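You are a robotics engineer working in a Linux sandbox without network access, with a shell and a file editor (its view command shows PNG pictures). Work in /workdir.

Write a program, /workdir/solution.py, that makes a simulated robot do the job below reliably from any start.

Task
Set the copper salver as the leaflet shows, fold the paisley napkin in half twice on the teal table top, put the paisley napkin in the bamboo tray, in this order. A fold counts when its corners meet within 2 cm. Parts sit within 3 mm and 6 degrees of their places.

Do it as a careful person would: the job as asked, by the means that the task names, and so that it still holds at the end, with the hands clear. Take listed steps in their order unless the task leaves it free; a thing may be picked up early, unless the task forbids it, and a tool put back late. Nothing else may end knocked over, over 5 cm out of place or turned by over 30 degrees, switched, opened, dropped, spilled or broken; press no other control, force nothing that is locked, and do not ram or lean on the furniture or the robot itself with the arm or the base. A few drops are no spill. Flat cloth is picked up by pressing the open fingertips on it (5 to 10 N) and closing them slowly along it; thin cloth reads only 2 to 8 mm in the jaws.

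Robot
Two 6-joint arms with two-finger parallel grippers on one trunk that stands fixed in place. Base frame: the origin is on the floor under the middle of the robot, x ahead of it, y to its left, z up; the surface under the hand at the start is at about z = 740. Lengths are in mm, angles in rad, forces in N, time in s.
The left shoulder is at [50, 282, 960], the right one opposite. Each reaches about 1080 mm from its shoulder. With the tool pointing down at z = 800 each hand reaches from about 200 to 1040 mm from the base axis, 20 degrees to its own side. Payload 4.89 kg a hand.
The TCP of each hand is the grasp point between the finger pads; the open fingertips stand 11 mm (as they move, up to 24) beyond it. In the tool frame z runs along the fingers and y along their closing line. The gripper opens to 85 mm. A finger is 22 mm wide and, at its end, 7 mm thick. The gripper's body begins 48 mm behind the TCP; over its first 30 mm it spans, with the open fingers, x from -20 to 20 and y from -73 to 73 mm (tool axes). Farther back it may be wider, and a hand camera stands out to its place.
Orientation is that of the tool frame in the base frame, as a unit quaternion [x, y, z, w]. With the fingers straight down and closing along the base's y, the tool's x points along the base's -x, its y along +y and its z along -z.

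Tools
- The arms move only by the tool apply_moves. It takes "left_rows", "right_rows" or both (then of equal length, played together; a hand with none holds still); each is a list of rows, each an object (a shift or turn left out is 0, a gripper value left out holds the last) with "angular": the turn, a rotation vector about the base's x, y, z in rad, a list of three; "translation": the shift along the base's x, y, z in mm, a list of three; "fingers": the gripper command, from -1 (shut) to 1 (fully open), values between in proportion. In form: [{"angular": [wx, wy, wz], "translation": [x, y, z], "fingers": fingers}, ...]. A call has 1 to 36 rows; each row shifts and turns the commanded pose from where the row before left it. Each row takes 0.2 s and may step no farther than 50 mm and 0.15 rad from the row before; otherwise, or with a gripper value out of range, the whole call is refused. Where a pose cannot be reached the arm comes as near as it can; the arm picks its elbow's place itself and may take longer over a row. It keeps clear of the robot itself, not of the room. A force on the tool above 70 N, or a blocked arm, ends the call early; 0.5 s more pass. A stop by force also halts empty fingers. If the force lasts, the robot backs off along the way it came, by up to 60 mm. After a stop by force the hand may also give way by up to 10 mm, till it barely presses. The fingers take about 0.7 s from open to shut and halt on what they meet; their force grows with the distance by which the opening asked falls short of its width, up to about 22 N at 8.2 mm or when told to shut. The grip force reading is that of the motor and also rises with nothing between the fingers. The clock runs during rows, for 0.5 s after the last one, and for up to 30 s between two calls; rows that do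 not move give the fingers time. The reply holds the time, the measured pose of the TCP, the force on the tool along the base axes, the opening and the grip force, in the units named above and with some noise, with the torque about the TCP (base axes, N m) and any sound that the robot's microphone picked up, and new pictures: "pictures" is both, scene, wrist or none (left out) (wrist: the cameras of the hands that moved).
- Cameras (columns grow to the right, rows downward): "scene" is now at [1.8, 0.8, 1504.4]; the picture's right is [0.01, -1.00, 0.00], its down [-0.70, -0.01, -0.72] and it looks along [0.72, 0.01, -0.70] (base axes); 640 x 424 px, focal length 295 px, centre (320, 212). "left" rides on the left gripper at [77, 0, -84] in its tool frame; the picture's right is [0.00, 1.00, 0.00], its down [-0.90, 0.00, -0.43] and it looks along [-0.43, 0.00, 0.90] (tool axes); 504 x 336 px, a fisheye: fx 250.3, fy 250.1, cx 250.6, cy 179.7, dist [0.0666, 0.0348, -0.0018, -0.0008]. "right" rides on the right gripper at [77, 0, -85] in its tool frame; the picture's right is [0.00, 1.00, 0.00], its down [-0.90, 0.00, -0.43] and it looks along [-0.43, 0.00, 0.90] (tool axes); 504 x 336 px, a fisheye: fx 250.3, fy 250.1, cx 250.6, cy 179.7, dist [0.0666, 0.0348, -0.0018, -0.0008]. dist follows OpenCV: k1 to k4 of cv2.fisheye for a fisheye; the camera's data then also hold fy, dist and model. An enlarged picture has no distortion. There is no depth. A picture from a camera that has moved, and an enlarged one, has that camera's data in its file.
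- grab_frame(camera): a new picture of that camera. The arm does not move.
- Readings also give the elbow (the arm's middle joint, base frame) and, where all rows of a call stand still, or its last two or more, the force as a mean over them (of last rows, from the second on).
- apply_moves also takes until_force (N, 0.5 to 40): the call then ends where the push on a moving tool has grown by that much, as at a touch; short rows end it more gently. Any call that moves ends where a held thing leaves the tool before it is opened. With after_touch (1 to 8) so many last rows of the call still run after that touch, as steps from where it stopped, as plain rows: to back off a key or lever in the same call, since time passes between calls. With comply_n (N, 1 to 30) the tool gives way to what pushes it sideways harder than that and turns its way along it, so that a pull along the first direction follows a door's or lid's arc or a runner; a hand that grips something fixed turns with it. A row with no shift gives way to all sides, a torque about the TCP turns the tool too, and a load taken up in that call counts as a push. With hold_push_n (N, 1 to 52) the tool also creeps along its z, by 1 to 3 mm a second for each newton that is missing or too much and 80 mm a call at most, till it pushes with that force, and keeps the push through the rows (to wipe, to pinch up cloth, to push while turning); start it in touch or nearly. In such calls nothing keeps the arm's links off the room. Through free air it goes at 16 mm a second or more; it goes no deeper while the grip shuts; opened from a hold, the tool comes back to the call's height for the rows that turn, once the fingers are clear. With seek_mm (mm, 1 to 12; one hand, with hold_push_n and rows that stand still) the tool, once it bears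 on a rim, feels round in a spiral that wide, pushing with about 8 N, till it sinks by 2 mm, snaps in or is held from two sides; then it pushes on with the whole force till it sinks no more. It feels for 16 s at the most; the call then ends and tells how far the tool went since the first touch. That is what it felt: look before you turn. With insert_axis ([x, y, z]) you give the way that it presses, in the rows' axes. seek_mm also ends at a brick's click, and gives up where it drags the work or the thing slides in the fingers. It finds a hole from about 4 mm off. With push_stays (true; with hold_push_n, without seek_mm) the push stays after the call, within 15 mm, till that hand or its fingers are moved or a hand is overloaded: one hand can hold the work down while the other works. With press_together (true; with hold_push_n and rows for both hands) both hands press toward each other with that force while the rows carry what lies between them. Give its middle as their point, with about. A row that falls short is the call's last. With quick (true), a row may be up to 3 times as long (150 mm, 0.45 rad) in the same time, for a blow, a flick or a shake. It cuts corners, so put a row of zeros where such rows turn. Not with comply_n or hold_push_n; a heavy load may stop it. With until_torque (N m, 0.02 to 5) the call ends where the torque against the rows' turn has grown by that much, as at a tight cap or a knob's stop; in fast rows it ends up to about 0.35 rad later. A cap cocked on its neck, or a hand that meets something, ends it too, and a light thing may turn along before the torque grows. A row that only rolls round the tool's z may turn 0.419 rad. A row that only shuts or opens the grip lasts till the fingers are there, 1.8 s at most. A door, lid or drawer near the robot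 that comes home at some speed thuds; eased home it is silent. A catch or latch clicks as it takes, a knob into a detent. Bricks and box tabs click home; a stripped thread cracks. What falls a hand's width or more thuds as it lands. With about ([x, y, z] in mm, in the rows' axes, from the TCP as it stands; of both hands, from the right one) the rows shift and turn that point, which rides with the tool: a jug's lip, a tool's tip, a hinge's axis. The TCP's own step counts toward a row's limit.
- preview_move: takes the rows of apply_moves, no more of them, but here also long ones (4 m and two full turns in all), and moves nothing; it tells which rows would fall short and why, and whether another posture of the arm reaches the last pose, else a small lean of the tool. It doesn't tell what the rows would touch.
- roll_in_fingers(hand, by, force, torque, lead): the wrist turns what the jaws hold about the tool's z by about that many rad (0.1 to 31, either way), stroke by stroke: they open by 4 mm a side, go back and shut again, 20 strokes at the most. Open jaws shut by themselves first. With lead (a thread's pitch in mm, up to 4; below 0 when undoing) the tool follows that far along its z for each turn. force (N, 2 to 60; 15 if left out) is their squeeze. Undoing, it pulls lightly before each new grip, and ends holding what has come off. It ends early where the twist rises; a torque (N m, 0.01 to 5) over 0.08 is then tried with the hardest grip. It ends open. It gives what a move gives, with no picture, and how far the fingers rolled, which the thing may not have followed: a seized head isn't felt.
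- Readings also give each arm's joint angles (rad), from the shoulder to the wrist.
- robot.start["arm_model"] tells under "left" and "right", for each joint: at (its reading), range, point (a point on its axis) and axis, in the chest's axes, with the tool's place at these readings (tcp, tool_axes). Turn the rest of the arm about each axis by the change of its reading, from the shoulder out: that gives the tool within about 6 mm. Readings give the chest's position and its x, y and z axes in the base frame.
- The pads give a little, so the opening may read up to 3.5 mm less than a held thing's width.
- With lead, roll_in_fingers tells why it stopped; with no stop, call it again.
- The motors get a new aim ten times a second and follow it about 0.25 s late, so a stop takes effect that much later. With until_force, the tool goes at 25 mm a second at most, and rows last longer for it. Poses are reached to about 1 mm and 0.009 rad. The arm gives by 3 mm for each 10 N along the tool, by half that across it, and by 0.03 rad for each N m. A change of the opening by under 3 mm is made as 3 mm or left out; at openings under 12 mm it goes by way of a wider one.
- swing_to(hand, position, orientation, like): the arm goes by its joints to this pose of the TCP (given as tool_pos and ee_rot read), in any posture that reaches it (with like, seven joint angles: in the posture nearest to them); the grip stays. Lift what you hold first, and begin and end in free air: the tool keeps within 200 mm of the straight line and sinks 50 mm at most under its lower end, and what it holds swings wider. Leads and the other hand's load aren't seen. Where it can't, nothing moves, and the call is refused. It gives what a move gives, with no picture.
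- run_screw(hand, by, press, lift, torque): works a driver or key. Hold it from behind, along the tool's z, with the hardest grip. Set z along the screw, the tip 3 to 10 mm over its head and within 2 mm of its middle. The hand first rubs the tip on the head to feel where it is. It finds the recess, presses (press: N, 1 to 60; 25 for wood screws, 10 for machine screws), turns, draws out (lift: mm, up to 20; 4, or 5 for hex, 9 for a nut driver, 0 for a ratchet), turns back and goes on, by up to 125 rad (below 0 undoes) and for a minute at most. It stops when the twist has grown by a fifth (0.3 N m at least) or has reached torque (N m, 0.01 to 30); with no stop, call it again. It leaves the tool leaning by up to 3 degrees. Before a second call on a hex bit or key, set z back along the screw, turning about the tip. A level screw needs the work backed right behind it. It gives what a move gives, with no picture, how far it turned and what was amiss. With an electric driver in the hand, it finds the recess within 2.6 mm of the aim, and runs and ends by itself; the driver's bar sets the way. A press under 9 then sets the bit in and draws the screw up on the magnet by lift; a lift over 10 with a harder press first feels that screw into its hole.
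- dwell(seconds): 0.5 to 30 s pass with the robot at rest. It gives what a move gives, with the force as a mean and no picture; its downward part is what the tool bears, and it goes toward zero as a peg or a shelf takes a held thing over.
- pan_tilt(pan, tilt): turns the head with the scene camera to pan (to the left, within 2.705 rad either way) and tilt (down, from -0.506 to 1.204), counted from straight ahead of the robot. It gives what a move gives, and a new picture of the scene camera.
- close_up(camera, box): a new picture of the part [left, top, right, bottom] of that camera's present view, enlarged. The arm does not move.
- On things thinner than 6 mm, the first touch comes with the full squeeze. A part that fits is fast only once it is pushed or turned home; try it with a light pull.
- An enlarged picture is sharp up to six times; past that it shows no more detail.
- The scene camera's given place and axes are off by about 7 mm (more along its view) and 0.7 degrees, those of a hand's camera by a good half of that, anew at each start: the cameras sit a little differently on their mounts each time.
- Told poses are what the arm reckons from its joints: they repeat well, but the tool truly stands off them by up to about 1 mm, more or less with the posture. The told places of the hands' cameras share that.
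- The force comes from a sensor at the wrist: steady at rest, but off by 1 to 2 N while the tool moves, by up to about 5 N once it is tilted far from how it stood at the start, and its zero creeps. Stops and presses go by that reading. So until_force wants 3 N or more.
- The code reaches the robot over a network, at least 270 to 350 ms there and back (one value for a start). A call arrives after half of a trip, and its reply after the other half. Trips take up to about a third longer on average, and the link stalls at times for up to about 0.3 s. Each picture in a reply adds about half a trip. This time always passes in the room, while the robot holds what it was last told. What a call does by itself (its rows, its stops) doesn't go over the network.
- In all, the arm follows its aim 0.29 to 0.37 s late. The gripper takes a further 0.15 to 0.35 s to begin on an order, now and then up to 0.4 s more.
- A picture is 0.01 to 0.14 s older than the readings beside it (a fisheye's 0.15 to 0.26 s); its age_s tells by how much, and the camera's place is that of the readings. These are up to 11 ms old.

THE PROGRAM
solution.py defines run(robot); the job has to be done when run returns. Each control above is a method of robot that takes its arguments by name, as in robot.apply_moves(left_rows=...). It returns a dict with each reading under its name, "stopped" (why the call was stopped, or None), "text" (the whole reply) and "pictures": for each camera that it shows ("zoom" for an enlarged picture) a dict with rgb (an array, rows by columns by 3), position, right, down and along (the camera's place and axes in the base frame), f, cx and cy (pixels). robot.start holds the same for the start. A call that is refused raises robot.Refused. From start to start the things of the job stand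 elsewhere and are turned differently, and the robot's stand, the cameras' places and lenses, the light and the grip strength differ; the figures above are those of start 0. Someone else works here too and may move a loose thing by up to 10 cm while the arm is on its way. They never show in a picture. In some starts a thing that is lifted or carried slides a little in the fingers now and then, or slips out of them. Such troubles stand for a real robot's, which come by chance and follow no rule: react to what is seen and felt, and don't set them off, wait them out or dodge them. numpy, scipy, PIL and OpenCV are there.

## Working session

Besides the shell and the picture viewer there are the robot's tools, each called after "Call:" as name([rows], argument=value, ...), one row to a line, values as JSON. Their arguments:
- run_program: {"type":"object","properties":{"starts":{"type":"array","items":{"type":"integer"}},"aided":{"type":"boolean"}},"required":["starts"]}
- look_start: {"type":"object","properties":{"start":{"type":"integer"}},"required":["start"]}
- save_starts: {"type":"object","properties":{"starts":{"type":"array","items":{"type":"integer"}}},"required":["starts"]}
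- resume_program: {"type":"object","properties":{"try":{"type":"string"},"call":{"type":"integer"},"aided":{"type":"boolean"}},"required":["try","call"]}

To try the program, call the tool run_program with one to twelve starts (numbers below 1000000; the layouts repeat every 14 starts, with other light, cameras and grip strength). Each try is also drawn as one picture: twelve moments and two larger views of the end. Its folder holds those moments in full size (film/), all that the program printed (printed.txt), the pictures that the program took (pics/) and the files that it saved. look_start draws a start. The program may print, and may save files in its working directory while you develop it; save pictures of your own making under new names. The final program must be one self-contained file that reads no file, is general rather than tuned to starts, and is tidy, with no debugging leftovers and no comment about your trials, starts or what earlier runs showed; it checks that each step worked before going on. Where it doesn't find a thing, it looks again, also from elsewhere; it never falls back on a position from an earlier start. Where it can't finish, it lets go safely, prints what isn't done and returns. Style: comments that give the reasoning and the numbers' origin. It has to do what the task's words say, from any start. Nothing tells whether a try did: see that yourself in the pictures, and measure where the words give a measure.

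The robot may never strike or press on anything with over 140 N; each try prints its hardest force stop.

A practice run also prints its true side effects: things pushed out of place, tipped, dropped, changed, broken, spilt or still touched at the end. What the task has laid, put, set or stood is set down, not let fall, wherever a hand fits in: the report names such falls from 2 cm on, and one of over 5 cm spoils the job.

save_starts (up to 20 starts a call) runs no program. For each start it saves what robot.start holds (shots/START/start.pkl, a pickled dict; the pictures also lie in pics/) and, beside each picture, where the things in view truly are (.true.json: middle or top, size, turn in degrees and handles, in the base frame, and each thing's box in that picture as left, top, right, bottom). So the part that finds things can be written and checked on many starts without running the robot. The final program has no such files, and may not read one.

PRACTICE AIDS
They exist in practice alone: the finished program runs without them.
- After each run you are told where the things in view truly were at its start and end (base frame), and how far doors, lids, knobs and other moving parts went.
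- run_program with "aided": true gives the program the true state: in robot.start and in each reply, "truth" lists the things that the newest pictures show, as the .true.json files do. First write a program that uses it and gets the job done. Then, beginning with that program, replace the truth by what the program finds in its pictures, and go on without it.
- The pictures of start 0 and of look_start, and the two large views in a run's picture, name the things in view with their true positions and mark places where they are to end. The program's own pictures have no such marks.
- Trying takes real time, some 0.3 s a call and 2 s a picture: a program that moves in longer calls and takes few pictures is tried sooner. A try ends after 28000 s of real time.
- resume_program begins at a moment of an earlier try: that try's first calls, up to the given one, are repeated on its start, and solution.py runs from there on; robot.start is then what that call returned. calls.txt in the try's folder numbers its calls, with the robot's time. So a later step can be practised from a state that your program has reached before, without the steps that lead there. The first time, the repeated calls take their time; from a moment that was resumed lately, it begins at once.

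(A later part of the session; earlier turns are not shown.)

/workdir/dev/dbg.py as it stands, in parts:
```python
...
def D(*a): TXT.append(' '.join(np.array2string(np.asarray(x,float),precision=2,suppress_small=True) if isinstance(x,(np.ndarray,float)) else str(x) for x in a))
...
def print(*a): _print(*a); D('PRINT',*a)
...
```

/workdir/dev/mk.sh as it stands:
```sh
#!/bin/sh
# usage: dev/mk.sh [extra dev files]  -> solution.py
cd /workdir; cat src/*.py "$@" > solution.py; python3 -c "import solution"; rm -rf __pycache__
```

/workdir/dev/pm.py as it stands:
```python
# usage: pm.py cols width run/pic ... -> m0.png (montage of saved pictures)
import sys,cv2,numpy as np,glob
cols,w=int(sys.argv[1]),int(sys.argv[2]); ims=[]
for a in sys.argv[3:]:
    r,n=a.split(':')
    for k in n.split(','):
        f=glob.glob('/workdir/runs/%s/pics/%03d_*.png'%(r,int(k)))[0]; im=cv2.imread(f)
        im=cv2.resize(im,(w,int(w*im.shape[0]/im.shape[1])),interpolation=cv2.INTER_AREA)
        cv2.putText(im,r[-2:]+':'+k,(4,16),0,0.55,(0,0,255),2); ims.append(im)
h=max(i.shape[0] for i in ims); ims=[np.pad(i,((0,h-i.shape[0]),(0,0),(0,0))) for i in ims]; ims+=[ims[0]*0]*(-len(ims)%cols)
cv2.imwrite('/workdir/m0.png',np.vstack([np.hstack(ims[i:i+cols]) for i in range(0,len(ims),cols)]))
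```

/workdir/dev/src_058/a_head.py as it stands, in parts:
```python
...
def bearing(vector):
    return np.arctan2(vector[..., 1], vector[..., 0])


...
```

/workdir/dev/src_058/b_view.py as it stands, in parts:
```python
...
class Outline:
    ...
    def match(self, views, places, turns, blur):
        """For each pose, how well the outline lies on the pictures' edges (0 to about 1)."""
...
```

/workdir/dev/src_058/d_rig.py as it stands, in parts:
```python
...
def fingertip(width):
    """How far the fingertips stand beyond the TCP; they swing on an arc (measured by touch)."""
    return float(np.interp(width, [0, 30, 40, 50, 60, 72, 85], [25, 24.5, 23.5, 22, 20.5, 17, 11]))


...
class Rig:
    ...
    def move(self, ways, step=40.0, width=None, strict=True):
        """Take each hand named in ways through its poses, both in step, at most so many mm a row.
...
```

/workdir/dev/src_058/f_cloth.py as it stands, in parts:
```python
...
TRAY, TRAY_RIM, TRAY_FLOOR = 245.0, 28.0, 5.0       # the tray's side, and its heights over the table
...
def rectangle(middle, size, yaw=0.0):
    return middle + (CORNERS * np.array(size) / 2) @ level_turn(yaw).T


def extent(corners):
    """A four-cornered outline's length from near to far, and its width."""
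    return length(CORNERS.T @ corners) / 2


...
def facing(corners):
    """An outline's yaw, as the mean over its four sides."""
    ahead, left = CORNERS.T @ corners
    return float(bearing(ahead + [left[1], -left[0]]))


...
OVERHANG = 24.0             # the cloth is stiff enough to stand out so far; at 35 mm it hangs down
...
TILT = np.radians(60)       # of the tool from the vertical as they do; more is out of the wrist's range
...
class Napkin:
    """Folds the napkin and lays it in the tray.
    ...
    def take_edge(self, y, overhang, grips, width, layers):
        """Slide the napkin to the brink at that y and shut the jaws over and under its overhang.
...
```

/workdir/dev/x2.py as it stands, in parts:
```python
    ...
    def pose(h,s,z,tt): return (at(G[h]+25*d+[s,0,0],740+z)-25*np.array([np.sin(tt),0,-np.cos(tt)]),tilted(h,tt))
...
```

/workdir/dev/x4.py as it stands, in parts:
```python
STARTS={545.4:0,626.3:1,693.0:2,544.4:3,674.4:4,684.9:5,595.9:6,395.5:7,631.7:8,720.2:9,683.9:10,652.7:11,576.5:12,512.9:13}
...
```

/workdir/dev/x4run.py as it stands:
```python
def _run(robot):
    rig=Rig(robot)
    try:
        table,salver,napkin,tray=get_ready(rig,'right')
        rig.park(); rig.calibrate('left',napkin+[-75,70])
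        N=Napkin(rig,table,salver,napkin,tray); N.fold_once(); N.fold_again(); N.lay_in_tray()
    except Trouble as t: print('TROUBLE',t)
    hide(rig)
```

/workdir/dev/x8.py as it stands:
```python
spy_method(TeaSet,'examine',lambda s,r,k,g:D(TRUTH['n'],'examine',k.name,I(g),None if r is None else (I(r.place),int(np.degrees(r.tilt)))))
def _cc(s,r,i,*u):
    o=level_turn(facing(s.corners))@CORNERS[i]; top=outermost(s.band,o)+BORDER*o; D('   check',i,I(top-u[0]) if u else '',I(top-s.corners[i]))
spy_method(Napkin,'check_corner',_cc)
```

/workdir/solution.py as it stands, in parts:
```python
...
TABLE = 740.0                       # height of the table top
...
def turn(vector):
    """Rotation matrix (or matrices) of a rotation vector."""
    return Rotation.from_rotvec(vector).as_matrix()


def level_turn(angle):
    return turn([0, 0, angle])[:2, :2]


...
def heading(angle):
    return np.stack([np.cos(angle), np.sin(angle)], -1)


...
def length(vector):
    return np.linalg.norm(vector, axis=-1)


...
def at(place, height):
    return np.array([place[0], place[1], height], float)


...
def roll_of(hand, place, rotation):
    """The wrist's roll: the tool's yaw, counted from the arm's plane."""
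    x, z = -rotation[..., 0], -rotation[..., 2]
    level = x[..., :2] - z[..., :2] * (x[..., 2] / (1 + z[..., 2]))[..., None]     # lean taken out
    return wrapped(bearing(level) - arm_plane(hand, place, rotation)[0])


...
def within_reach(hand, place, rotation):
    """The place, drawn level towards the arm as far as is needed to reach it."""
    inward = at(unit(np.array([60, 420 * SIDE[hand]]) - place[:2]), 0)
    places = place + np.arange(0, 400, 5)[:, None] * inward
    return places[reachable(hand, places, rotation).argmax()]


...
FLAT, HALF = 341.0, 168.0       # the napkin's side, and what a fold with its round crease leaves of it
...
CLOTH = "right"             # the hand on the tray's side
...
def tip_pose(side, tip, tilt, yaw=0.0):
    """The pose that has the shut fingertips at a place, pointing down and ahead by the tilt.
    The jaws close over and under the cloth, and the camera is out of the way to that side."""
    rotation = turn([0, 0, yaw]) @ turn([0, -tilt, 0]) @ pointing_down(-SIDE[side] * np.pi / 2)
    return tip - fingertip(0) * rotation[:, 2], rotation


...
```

```bash
cd /workdir && cat src/d_rig.py src/z_run.py
```

```text
# ---------------------------------------------------------------- the robot

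SIDE = {"left": 1, "right": -1}
OPEN = 85.0
CLEAR = TABLE + 140         # TCP height from which the fingertips pass 20 mm over a seated glass
CAMERA = np.array([77.0, 0.0, -84.0])       # a hand camera's place in the tool frame
CREAM = np.array([1.055, 1.0, 0.905])       # the napkin's ground colour, averaged over many cameras
STILL = {"translation": [0, 0, 0]}


def arm_plane(hand, place, rotation):
    """Bearing of the plane in which the arm bends, and the wrist's place in that plane.

    The numbers are those of robot.start["arm_model"]: the arm turns about an upright axis at
    (60, +-420), its shoulder is 960 up, and the wrist, 242 behind the TCP, is 134 to the side.
    """
    wrist = place - 242 * rotation[..., 2] - np.array([60, 420 * SIDE[hand], 960])
    spread = np.maximum(length(wrist[..., :2]), 135)
    angle = bearing(wrist) + SIDE[hand] * np.arcsin(134 / spread)
    return angle, np.stack([np.sqrt(spread ** 2 - 134 ** 2), wrist[..., 2]], -1)


def roll_of(hand, place, rotation):
    """The wrist's roll: the tool's yaw, counted from the arm's plane."""
    x, z = -rotation[..., 0], -rotation[..., 2]
    level = x[..., :2] - z[..., :2] * (x[..., 2] / (1 + z[..., 2]))[..., None]     # lean taken out
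    return wrapped(bearing(level) - arm_plane(hand, place, rotation)[0])


def reachable(hand, place, rotation):
    """Upper arm and forearm make 817 mm, and a last link of 100 mm stands square to the tool.
    12 mm of the stretch and 0.2 rad of the roll's 3.05 are kept in reserve."""
    angle, wrist = arm_plane(hand, place, rotation)
    outward = (rotation[..., :2, 2] * heading(angle)).sum(-1)
    link = unit(np.stack(np.broadcast_arrays(-rotation[..., 2, 2], outward), -1))
    return (length(wrist - 100 * link) < 805) & (abs(roll_of(hand, place, rotation)) < 2.85)


def within_reach(hand, place, rotation):
    """The place, drawn level towards the arm as far as is needed to reach it."""
    inward = at(unit(np.array([60, 420 * SIDE[hand]]) - place[:2]), 0)
    places = place + np.arange(0, 400, 5)[:, None] * inward
    return places[reachable(hand, places, rotation).argmax()]


def parked(hand):
    """In front of the table and to the side, where the arm hides nothing from the other cameras."""
    return np.array([480.0, 520 * SIDE[hand], 1000]), pointing_down()


def fingertip(width):
    """How far the fingertips stand beyond the TCP; they swing on an arc (measured by touch)."""
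    return float(np.interp(width, [0, 30, 40, 50, 60, 72, 85], [25, 24.5, 23.5, 22, 20.5, 17, 11]))


def gripper_points(width):
    """Points on the outside of the gripper, in the tool frame: pads, links, body and camera."""
    half, tip = width / 2, fingertip(width)
    rows = [(11, half, tip), (11, half + 8, tip), (11, half + 11, tip - 20), (14, half + 20, tip - 36),
            (18, half + 30, tip - 50), (20, max(half + 30, 62), -48), (20, 74, -62), (38, 0, -62)]
    points = [(x * i, y * j, z) for x, y, z in rows for i in (-1, 0, 1) for j in (-1, 1)]
    points += [(x, y, z) for x, z in ((60, -64), (80, -64), (102, -76), (-58, -70)) for y in (-25, 0, 25)]
    return np.array(points, float)


class Rig:
    """The robot's controls, in terms of poses to go to and places to look at."""

    def __init__(self, robot):
        self.robot = robot
        self.now = robot.start
        self.error = {hand: np.zeros(6) for hand in SIDE}
        self.gains = {hand: np.ones(3) for hand in SIDE}
        self.mount = {hand: (robot.start["pictures"][hand], self.place(hand), self.rotation(hand))
                      for hand in SIDE}

    def place(self, hand):
        return np.array(self.now[hand + "_tool_pos"], float)

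    def rotation(self, hand):
        return Rotation.from_quat(self.now[hand + "_ee_rot"]).as_matrix()

    def width(self, hand):
        return self.now[hand + "_width"]

    def play(self, rows, **options):
        """Play rows for one hand or both, 36 to a call; returns why they were stopped, if so."""
        count = max(map(len, rows.values()))
        rows = {hand + "_rows": own + [STILL] * (count - len(own)) for hand, own in rows.items()}
        for first in range(0, count, 36):
            try:
                self.now = self.robot.apply_moves(**{name: own[first:first + 36] for name, own in rows.items()},
                                                  **options)
            except self.robot.Refused as reason:
                raise Trouble(f"a move was refused: {reason}")
            if self.now["stopped"]:
                break
        return self.now["stopped"]

    def legs(self, hand, poses):
        """From the present pose through the given (place, rotation) ones, each as place, lean and
        yaw; None keeps a value. The yaw is counted so that the wrist stays within its range."""
        place, rotation = self.place(hand), self.rotation(hand)
        legs = []
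        for new_place, new_rotation in [(None, None), *poses]:
            place = place if new_place is None else np.array(new_place, float)
            rotation = rotation if new_rotation is None else new_rotation
            yaw = arm_plane(hand, place, rotation)[0] + roll_of(hand, place, rotation)
            legs.append([*place, *lean_of(-rotation[:, 2]), yaw])
        return np.array(legs)

    def move(self, ways, step=40.0, width=None, strict=True):
        """Take each hand named in ways through its poses, both in step, at most so many mm a row.
        Says whether they got there; if strict, a stop or an end off the mark is Trouble."""
        legs = {hand: self.legs(hand, poses) for hand, poses in ways.items()}
        changes = [np.diff(own, axis=0) for own in legs.values()]
        needs = [np.maximum(length(one[:, :3]) / step, (length(one[:, 3:6]) + abs(one[:, 6])) / 0.14)
                 for one in changes]        # a row may turn by 0.15 rad
        counts = np.ceil(np.max(needs, 0) + 1e-6).astype(int)
        rows = {}
        for hand, own in legs.items():
            track = np.vstack([own[:1]] + [np.linspace(a, b, n + 1)[1:] for a, b, n in zip(own, own[1:], counts)])
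            turns = [turn(one[3:6]) @ pointing_down(one[6]) for one in track]
            rows[hand] = [{"translation": offset.tolist(), "angular": turn_between(a, b).tolist()}
                          for offset, a, b in zip(np.diff(track[:, :3], axis=0), turns, turns[1:])] + [STILL]
            if width is not None:
                rows[hand][0]["fingers"] = width / OPEN * 2 - 1
        problem = self.play(rows)
        for hand, own in legs.items():
            miss = self.legs(hand, [])[0] - own[-1]
            if not problem and (length(miss[:3]) > 5 or length(miss[3:]) > 0.06):
                problem = f"the {hand} hand ended {length(miss[:3]):.0f} mm off its aim"
        if problem and (strict or self.now["stopped"]):
            raise (Lost if "left the tool" in problem else Trouble)(problem)
        return not problem

    def go(self, hand, place=None, rotation=None, **options):
        return self.move({hand: [(place, rotation)]}, **options)

    def travel(self, aims, width=None):
        """Empty hands to these (place, rotation) poses, by way of a height clear of everything."""
        for strict in (False, True):    # a pose on the way may be out of reach and leave the end short
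            ways = {}
            for hand, (place, rotation) in aims.items():
                here = self.place(hand)
                above = within_reach(hand, at(here, max(here[2], CLEAR)), self.rotation(hand))
                ways[hand] = [(above, None), (at(place, max(place[2], CLEAR)), rotation), (place, None)]
            if self.move(ways, width=width, strict=strict):
                return

    def sink(self, hand, depth, step, force):
        """Straight down, ending at a touch; says whether something ended it early."""
        count = max(1, int(np.ceil(depth / step)))
        return bool(self.play({hand: [{"translation": [0, 0, -depth / count]}] * count}, until_force=force))

    def jaws(self, hands, width):
        """The fingers need up to 0.75 s to begin and 0.7 s for their whole stroke."""
        self.play({hand: [{"fingers": min(width / OPEN * 2 - 1, 1)}] + [STILL] * 3 for hand in hands})

    def park(self, hands=tuple(SIDE)):
        self.travel({hand: parked(hand) for hand in hands})

    def look(self, hand):
        return self.view_of(hand, self.robot.grab_frame(camera=hand)["pictures"][hand])

    def view_of(self, hand, picture):
        balanced = np.clip(picture["rgb"] * self.gains[hand], 0, 255).astype(np.float32)
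        return View(picture, self.rotation(hand), self.error[hand]).recoloured(balanced)

    def look_closely(self, hand, place, radius):
        """An enlarged picture of a ball of this radius, from a hand's camera."""
        picture, old_place, old_rotation = self.mount[hand]
        back = old_rotation @ self.rotation(hand).T         # the camera rides on the tool
        view = View(picture, old_rotation, self.error[hand])
        spot = old_place + back @ (place - self.place(hand))
        size = np.array(view.rgb.shape[1::-1])
        half = np.clip(view.focal[0] * radius / length(spot - view.eye), 42, size.min() / 2)
        middle = np.clip(view.pixel(spot), half, size - half)
        box = [int(edge) for edge in (*(middle - half), *(middle + half))]
        return self.view_of(hand, self.robot.close_up(camera=hand, box=box)["pictures"]["zoom"])

    def calibrate(self, hand, middle):
        """Find a hand camera's mounting error and its colour cast over the napkin's print.

        The error is some 4 mm, more than the rings' play. To tell a shift from a turn the same
        patch must be seen in different parts of the picture, from different heights and yaws.
        """
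        views = []
        for yaw, height, ahead, aside in ((0, 170, -20, 0), (0, 150, -10, -100), (0, 150, 50, 0),
                                          (0, 150, -10, 100), (0, 260, -60, 0), (0, 100, -10, 0),
                                          (1.3, 130, -10, 0), (2.5, 140, -10, 0)):
            yaw *= -SIDE[hand]
            place = at(middle + ahead * heading(yaw) + aside * heading(yaw + np.pi / 2), TABLE + height)
            self.go(hand, within_reach(hand, place, pointing_down(yaw)), pointing_down(yaw), width=OPEN)
            views.append(self.look(hand))
        self.error[hand] = mounting_error(views, middle, 110)
        cream = ground_colour(views[0].sample(level_grid(middle - 50, middle + 50, TABLE)))
        self.gains[hand] = self.gains[hand] * CREAM * cream[1] / cream


# ---------------------------------------------------------------- the job

@dataclass
class Table:
    near: float         # x of the edge towards the robot
    left: float         # y of the edge on the robot's left


def layout_in(view):
    """The table, the salver and the middles of the napkin and the tray, to a few cm."""
    grid = level_grid((400, -1100), (1400, 1000), TABLE, 4)
    rgb = view.sample(grid)
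    teal = ndimage.binary_opening(is_teal(rgb), iterations=2)
    top = patch_with_most(teal, teal)
    if not top.any():
        raise Trouble("the teal table was not seen")
    hull = cv2.convexHull(np.argwhere(top)[:, ::-1].astype(np.int32))
    top = cv2.fillConvexPoly(np.zeros(top.shape, np.uint8), hull, 1) > 0
    # The table's front face, 30 mm of teal under the edge, looks like 22 mm more of the top.
    table = Table(np.percentile(grid[top][:, 0], 0.5) + 22, np.percentile(grid[top][:, 1], 99.7))
    score, middle, yaw = best_rectangle(is_copper(rgb) & top, grid, 2 * SALVER_HALF)
    if score < 0.3:
        raise Trouble("the salver was not seen")
    grey = np.log(rgb.mean(-1) + 20)
    busy = ndimage.uniform_filter(abs(grey - ndimage.uniform_filter(grey, 3)), 3) > 0.03
    score, napkin, _ = best_rectangle(busy & top & ~teal, grid, (FLAT, FLAT), 60)
    if score < 0.2:
        raise Trouble("the napkin was not seen")
    score, tray, _ = best_rectangle(top & ~teal & (grid[..., 1] < napkin[1] - FLAT / 2), grid, (TRAY, TRAY))
    if score < 0.3:
        raise Trouble("the tray was not seen")
    return table, Salver(middle, yaw), napkin, tray


def get_ready(rig, hand):
    """Look over the table with the head and calibrate a hand's camera; returns the layout.
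    Each new attempt turns the head another way and uses another part of the napkin's print."""
    for pan, tilt, spot in ((0, 0.75, (-75, 70)), (0.15, 0.6, (-75, 30)), (-0.15, 0.9, (-30, 70))):
        rig.park()
        try:
            layout = layout_in(View(rig.robot.pan_tilt(pan=pan, tilt=tilt)["pictures"]["scene"]))
            rig.calibrate(hand, layout[2] + np.array(spot) * [1, SIDE[hand]])
            return layout
        except Trouble as trouble:
            problem = trouble
            print(f"Again: {problem}")
    raise problem


def run(robot):
    rig = Rig(robot)
    to_do = ["set the salver", "fold the napkin in half", "fold it in half again", "put it in the tray"]
    try:
        table, salver, _, _ = get_ready(rig, TEA)
        tea = TeaSet(rig, table, salver)
        tea.set_all()
        to_do.pop(0)
        table, _, middle, tray = get_ready(rig, CLOTH)
        napkin = Napkin(rig, table, tea.salver, middle, tray)
        for step in (napkin.fold_once, napkin.fold_again, napkin.lay_in_tray):
            step()
            to_do.pop(0)
        print("Done: the salver is set and the napkin lies folded twice in the tray.")
    except (Trouble, robot.Refused) as trouble:
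        print(f"Stopped, as {trouble}. Not done: {'; '.join(to_do)}.")
    try:
        rig.park()
    except Trouble as trouble:
        print(f"The hands could not be drawn back, as {trouble}.")
```

```bash
cd /workdir && cat > dev/st.py <<'E'
# usage: st.py RUNNO.. : corner offsets (u along the strip, outward +; v across, outward +) after fold 1, before fold 2, after fold 2, before carry, end
import sys,glob,re,numpy as np
rows=[]
for r in sys.argv[1:]:
  for d in sorted(glob.glob('/workdir/runs/%03d_start*'%int(r)),key=lambda d:int(d.split('start')[1])):
    try: T=open(d+'/dbg.txt').read().split('\n')
    except: continue
    S=[]
    for l in T:
        m=re.match(r'\d+ seen (\S+) T (\S+)',l)
        if m: S.append(('seen',np.array(eval(m[1]),float),np.array(eval(m[2]),float)))
        m=re.match(r'\d+ scoop (.*)',l)
        if m: S.append(('scoop',m[1]))
    k=[i for i,s in enumerate(S) if s[0]=='scoop']
    if len(k)!=3 or k[2]+1>=len(S): continue
    def axes(c):
        a=(c[3]+c[2]-c[0]-c[1]); a/=np.linalg.norm(a); return a,np.array([-a[1],a[0]])
    out=[]
    # after fold 1: v=+x, u=+y for left pair, -y for right pair
    for i,kind in ((k[0]+1,'f1'),(k[1]-1,'s'),(k[1]+1,'f2'),(k[2]-1,'b'),(len(S)-1,'e')):
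        _,c,t=S[i]; a,l=axes(c)
        if kind=='f1': out+=[(t[0]-t[3])@l,(t[0]-t[3])@a,(t[1]-t[2])@-l,(t[1]-t[2])@a]
        elif kind=='s': out+=[(t[0]-t[3])@-a,(t[0]-t[3])@l,(t[1]-t[2])@a,(t[1]-t[2])@l]
        else:
            u,v=(a,l) if kind=='f2' else (-a,-l) if kind=='b' else (None,None)
            if u is None:
                w=t.mean(0)-c.mean(0); D=[a,l,-a,-l]; s=sorted(D,key=lambda x:-x@w)[:2]; u,v=s if np.cross(s[0],s[1])>0 else s[::-1]
            out+=[(t[0]-t[3])@u,(t[0]-t[3])@v,(t[1]-t[2])@u,(t[1]-t[2])@v,(t[3]-t[2])@u,(t[3]-t[2])@v,max(np.linalg.norm(p-q) for p in t for q in t)]
    rows.append(out); f=lambda o:' | '.join(' '.join('%3.0f'%x for x in o[a:b]) for a,b in((0,4),(4,8),(8,15),(15,22),(22,29)))
    print('%-7s'%(r+':'+d.split('start')[1]),f(out),S[k[2]][1])
print('        03u 03v 12u 12v')
print('mean   ',f(np.mean(rows,0))); print('std    ',f(np.std(rows,0)))
E
python3 dev/st.py 49 51 55 56 57 2>/dev/null
```

```text
49:94     0  10  -2   1 |   0  10  -3   2 |  10   8  -3   1   1 -11  15 |   9   8  -3   1   2 -12  15 |  12   8  -2   3  -7 -11  14 [4.3]
49:95     0  10  -3  -2 |   0  10  -2  -0 |   6  12  -2  -1   3 -13  14 |   6  11   0   0   4 -13  14 |  10  11  -1   2  -5 -12  15 [4.4]
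49:96     0   4  -2  -6 |   0   5  -2  -7 |  10   4  -2  -5   2  -1  16 |  10   3  -2  -5   2  -1  16 |  14   3  -2  -3  -9   3  14 [3.9]
49:97     0   3  -3  -8 |   0   3  -3  -8 |   8   4  -3  -8   2  -2  16 |   8   2  -2  -8   4  -1  17 |  12   3  -2  -5  -6   2  12 [4.1]
49:98    -1   5  -1  -9 |  -1   6  -1  -9 |   6   6  -0  -9  -2  -6  10 |   7   5   1  -8  -1  -5   9 |  11   5  -1  -7  -9  -6  12 [4.4]
49:99     0   6  -3  -4 |  -0   7  -2  -4 |  10   6  -4  -2  -4   0  13 |  10   5  -4  -2  -4   1  13 |  11   5  -3   0 -12   3  13 [3.6]
49:100    3  -1  -4  -5 |  -1   3  -3  -6 |   4   3  -4  -5 -54  25  59 |   5   1  13  -6 -21  32  51 |   7  -2  46  -1  15  38  50 [3.8]
49:101    0   6  -1  -8 |   0   6  -2  -8 |   7   5  -1  -7   3  -3  14 |   7   6  -1  -8   4  -4  16 |  12   2   1  22  -6  28  30 [3.5]
49:102    1   2  -4  -6 |   2   2  -4  -6 |  10   4  -3  -6  -3  -1  13 |  10   3  -2  -5  -2   1  13 |  14   3  -1  -4 -11   2  14 [3.5]
49:104   -2   8  -1  -4 |  -2   8  -2  -5 |  10   7   0  -5   2 -11  13 |  10   7   0  -5   2 -11  13 |  12   6  -3  -1  -9  -8  14 [3.5]
49:105    0   4  -2  -6 |   0   4  -2  -6 |  10   4  -2  -5  -4   2  14 |   8   4  -2  -5  -2   2  14 |  12   2  -2  -4 -10   4  12 [4.0]
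55:5      0   8  -2  -2 |   0   8  -3  -1 |   9   7  -4  -1  -2 -10  11 |   6   6  16  -1  17  -9  23 |   7   5  52   3  47  -4  54 [7.6]
55:6     -2   4  -2  -9 |   2  -1  -4  -9 |   8   0  -2 -10   0  -3  12 |  -7  -5 -11  -9   9  -2  21 |   6  -9 -10  -8   7   0  24 [3.2]
55:13     1   2  -5  -5 |   1   3  -5  -5 |  32  12 -12   2 -27 -20  35 |  29  12  -7   3 -16 -20  31 |  33  11 -14   5 -26 -19  35 [3.9]
56:10    -2  -0  -8  -4 |  -2   1  -8  -3 |   8   5  -5  -4  -4  -7   9 |   8   4  -5  -4  -4  -6   9 |  12   4  -4  -0 -12  -3  13 [4.8]
56:12    -1   4 -13   3 |  -2   2 -12   1 |  10   4 -12   1 -12  -3  12 |  12   2 -12   2 -12  -1  12 |  19   3 -15   9 -28   9  30 [3.5]
57:5      0  12  -2   2 |   0  13  -2   2 |   5  15   0   2  -1 -15  17 |   4  14  -0   2   0 -15  17 |   6  14   0   6  -3 -14  20 [4.0]
57:6      0   2  -2  -9 |   0   1  -3  -9 |   7   2  -1  -9   5  -4  15 |   4   1   0  -9   5  -3  11 |  16 -13 220 143 224 190 298 [3.6]
57:10     0   7  -1  -6 |  -1   6  -1  -6 |   6   7  -0  -6  -4  -8   9 |   7   6   0  -6  -4  -7   9 |  13   5  -1  -6 -11  -9  14 [4.4]
57:12     1   4  -3  -8 |   2   2  -4  -7 |  10   3  -4  -6  -4   0  13 |  10   2  -2  -5  -4   1  11 |  14   1  -2  -3 -13   3  15 [4.5]
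57:13     1   1  -3  -8 |   0   2  -3  -9 |   9   3  -1  -9   1  -5  13 |   6   3   0  -9   3  -5  11 |  16   6  33 -27  17 -26  42 [3.7]
        03u 03v 12u 12v
mean      0   5  -3  -5 |  -0   5  -3  -5 |   9   6  -3  -4  -5  -5  16 |   8   5  -1  -4  -1  -4  17 |  13   4  14   6   6   8  35
std       1   3   3   3 |   1   3   2   4 |   6   3   3   4  13   9  11 |   6   4   6   4   8  10   9 |   6   6  49  32  51  43  60
```

```bash
cd /workdir && cat > dev/f2pics.py <<'E'
import sys,glob,re,os
# picture after fold 2 = zoom following the second pair of consecutive zooms
args=[]
for r in sys.argv[2:]:
  for d in sorted(glob.glob('/workdir/runs/%03d_start*'%int(r)),key=lambda d:int(d.split('start')[1])):
    P=sorted((int(os.path.basename(f)[:3]),os.path.basename(f)[4:-4]) for f in glob.glob(d+'/pics/*.png'))
    k=[n for n,c in P if c=='right' and n>0][0]
    Z=[n for n,c in P if c=='zoom' and n>k]
    pairs=[i for i in range(len(Z)-1) if Z[i+1]==Z[i]+1]
    if len(pairs)<2: continue
    args.append('%s:%d'%(os.path.basename(d),Z[pairs[1]+2] if sys.argv[1]=='f2' else Z[-1] if sys.argv[1]=='end' else Z[pairs[0]+2]))
os.system('python3 dev/pm.py 4 390 '+' '.join(args))
E
python3 dev/f2pics.py f2 58
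```

```text
(no output)
```

View /workdir/m0.png

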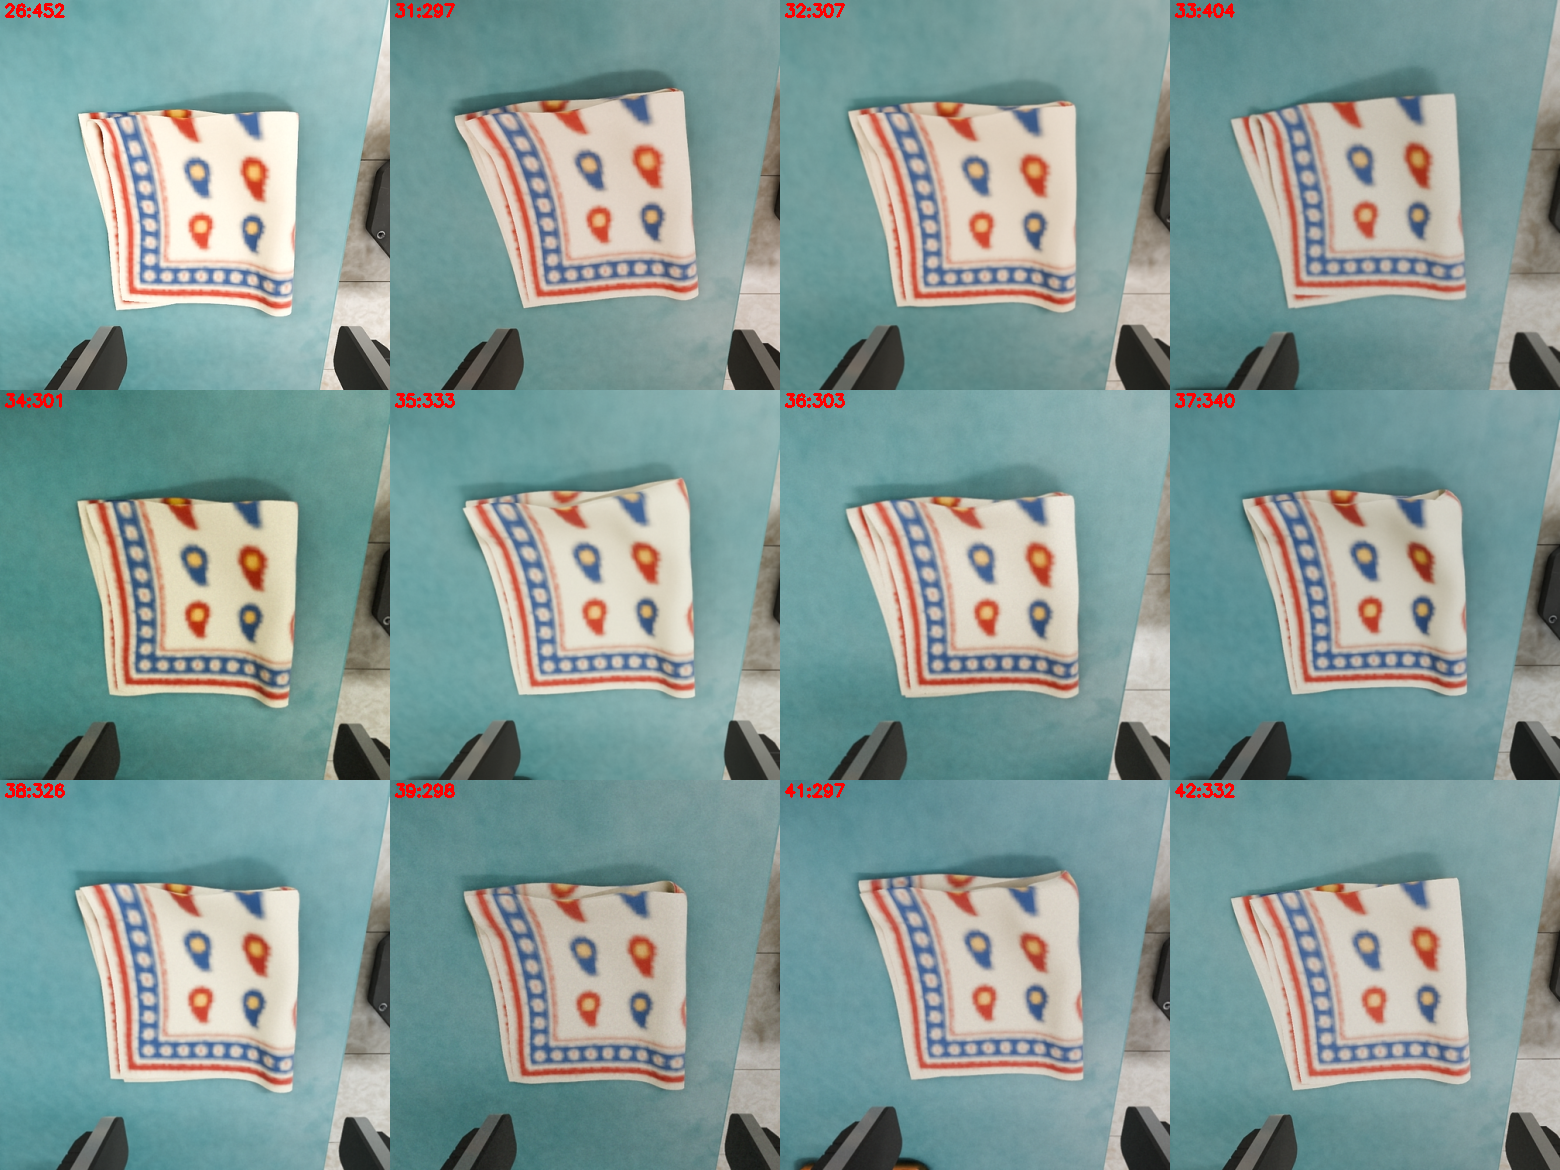

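```bash
cd /workdir && cat > /tmp/r.py <<'E'
import sys; sys.path.insert(0,'/workdir')
from solution import *
trays=[(866,-507,-89),(783,-419,-91),(875,-435,-82),(883,-508,-93),(871,-462,-90),(839,-517,-94),(913,-329,-79),(791,-551,-100),(831,-522,-110),(930,-466,-95),(765,-528,-79),(911,-446,-105)]
for x,y,a in trays:
    yaw=np.radians(a+180); c=np.array([x,y])
    end=c-level_turn(yaw)@(HALF/2-np.array([40,30]))
    out=[]
    for t in (0,20,30,40):
        p,R=tip_pose('left',at(end,TABLE+23),np.radians(t),yaw)
        out.append('%d:%3.0f roll %.2f'%(t,length(within_reach(CLOTH,p,R)-p),roll_of(CLOTH,p,R)))
    for l in (10,15):
        p,R=tip_pose('left',at(end,TABLE+23),np.radians(30),yaw); R2=turn(np.radians(l)*at(-heading(yaw),0))@R; p=at(end,TABLE+23)-25*R2[:,2]
        out.append('lean%d:%3.0f'%(l,length(within_reach(CLOTH,p,R2)-p)))
    print(x,y,a,end.round(),out, R2[:,2].round(2))
E
python3 /tmp/r.py; rm -rf __pycache__
```

```text
866 -507 -89 [ 921. -550.] ['0:  0 roll 0.32', '20:  0 roll 0.42', '30:  0 roll 0.46', '40: 10 roll 0.50', 'lean10:  0', 'lean15:  0'] [ 0.22  0.5  -0.84]
783 -419 -91 [ 836. -464.] ['0:  0 roll 0.21', '20:  0 roll 0.33', '30:  0 roll 0.38', '40:  0 roll 0.42', 'lean10:  0', 'lean15:  0'] [ 0.23  0.5  -0.84]
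875 -435 -82 [ 935. -471.] ['0:  0 roll 0.35', '20:  0 roll 0.45', '30:  5 roll 0.49', '40: 20 roll 0.53', 'lean10:  0', 'lean15:  0'] [ 0.15  0.53 -0.84]
883 -508 -93 [ 935. -555.] ['0:  0 roll 0.25', '20:  0 roll 0.35', '30:  0 roll 0.40', '40: 15 roll 0.43', 'lean10:  0', 'lean15:  0'] [ 0.25  0.49 -0.84]
871 -462 -90 [ 925. -506.] ['0:  0 roll 0.25', '20:  0 roll 0.35', '30:  0 roll 0.40', '40:  0 roll 0.44', 'lean10:  0', 'lean15:  0'] [ 0.22  0.5  -0.84]
839 -517 -94 [ 890. -565.] ['0:  0 roll 0.26', '20:  0 roll 0.37', '30:  0 roll 0.41', '40:  0 roll 0.45', 'lean10:  0', 'lean15:  0'] [ 0.26  0.48 -0.84]
913 -329 -79 [ 974. -362.] ['0:  5 roll 0.28', '20: 25 roll 0.37', '30: 35 roll 0.41', '40: 50 roll 0.45', 'lean10:  0', 'lean15:  0'] [ 0.12  0.53 -0.84]
791 -551 -100 [ 837. -604.] ['0:  0 roll 0.23', '20:  0 roll 0.34', '30:  0 roll 0.39', '40:  0 roll 0.43', 'lean10:  0', 'lean15:  0'] [ 0.31  0.45 -0.84]
831 -522 -110 [ 867. -582.] ['0:  0 roll 0.01', '20:  0 roll 0.13', '30:  0 roll 0.18', '40:  0 roll 0.22', 'lean10:  0', 'lean15:  0'] [ 0.38  0.39 -0.84]
930 -466 -95 [ 980. -515.] ['0: 15 roll 0.16', '20: 20 roll 0.26', '30: 25 roll 0.30', '40: 35 roll 0.34', 'lean10:  0', 'lean15:  0'] [ 0.27  0.48 -0.84]
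765 -528 -79 [ 826. -561.] ['0:  0 roll 0.55', '20:  0 roll 0.64', '30:  0 roll 0.68', '40:  0 roll 0.72', 'lean10:  0', 'lean15:  0'] [ 0.12  0.53 -0.84]
911 -446 -105 [ 952. -502.] ['0:  0 roll -0.02', '20:  0 roll 0.08', '30:  0 roll 0.13', '40:  0 roll 0.18', 'lean10:  0', 'lean15:  0'] [ 0.35  0.42 -0.84]
```

```bash
cd /workdir && cat > dev/x10.py <<'E'

# carry variants by layout
VARS=[dict(t=(0.9,0.75,0.6,0.55,0.5),lean=10),dict(t=(0.9,0.8,0.75,0.7,0.67),lean=12)]
def _carry(self, y):
    n=STARTS[round(self.rig.robot.start['left_tool_pos'][0],1)] if round(self.rig.robot.start['left_tool_pos'][0],1) in STARTS else STARTS[min(STARTS,key=lambda k:abs(k-self.rig.robot.start['left_tool_pos'][0]))]
    V=VARS[(n//2+n)%2]; t=V['t']; D('VAR',n,V)
    inset = 30
    tip = self.take_edge(y, OVERHANG + 3, lambda corners: {CLOTH: ("left", corners[1, 1] + inset)}, 75, 4)[CLOTH]
    straight = bearing(tip[:2] - self.tray.mean(0))
    trailing = np.clip(facing(self.tray) + 0.75 * np.pi, straight - 0.2, straight + 0.3)
    yaw = trailing - np.pi / 4
    end = self.tray.mean(0) - level_turn(yaw) @ (HALF / 2 - np.array([40, inset]))     # the hem falls 40 mm on
    marks = [(tip + [-10, 0, 25], t[0], 0), (tip + [5, -60, 42], t[1], 0.25)]
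    marks += [(at(end + share * length(end - tip[:2]) * heading(trailing), TABLE + z), tilt, turned)
              for share, z, tilt, turned in ((0.55, 58, t[2], 0.75), (0.08, 55, t[3], 1), (0, TRAY_FLOOR + 18, t[4], 1))]
    poses=[]
    for place,tilt,turned in marks:
        R=turn(-np.radians(V['lean'])*turned**2*at(heading(turned*yaw),0))@tip_pose('left',place,tilt*TILT,turned*yaw)[1]
        poses.append((place-fingertip(0)*R[:,2],R))
    D('drawn in',[int(length(within_reach(CLOTH,*p)-p[0])) for p in poses])
    self.rig.move({CLOTH: [(within_reach(CLOTH, *pose), pose[1]) for pose in poses]}, step=15, strict=False)
    return rectangle(self.tray.mean(0), extent(self.corners), yaw)
Napkin.carry=_carry
E
dev/mk.sh dev/dbg.py dev/x4.py dev/x8.py dev/x10.py dev/x4run.py
```

```text
(no output)
```

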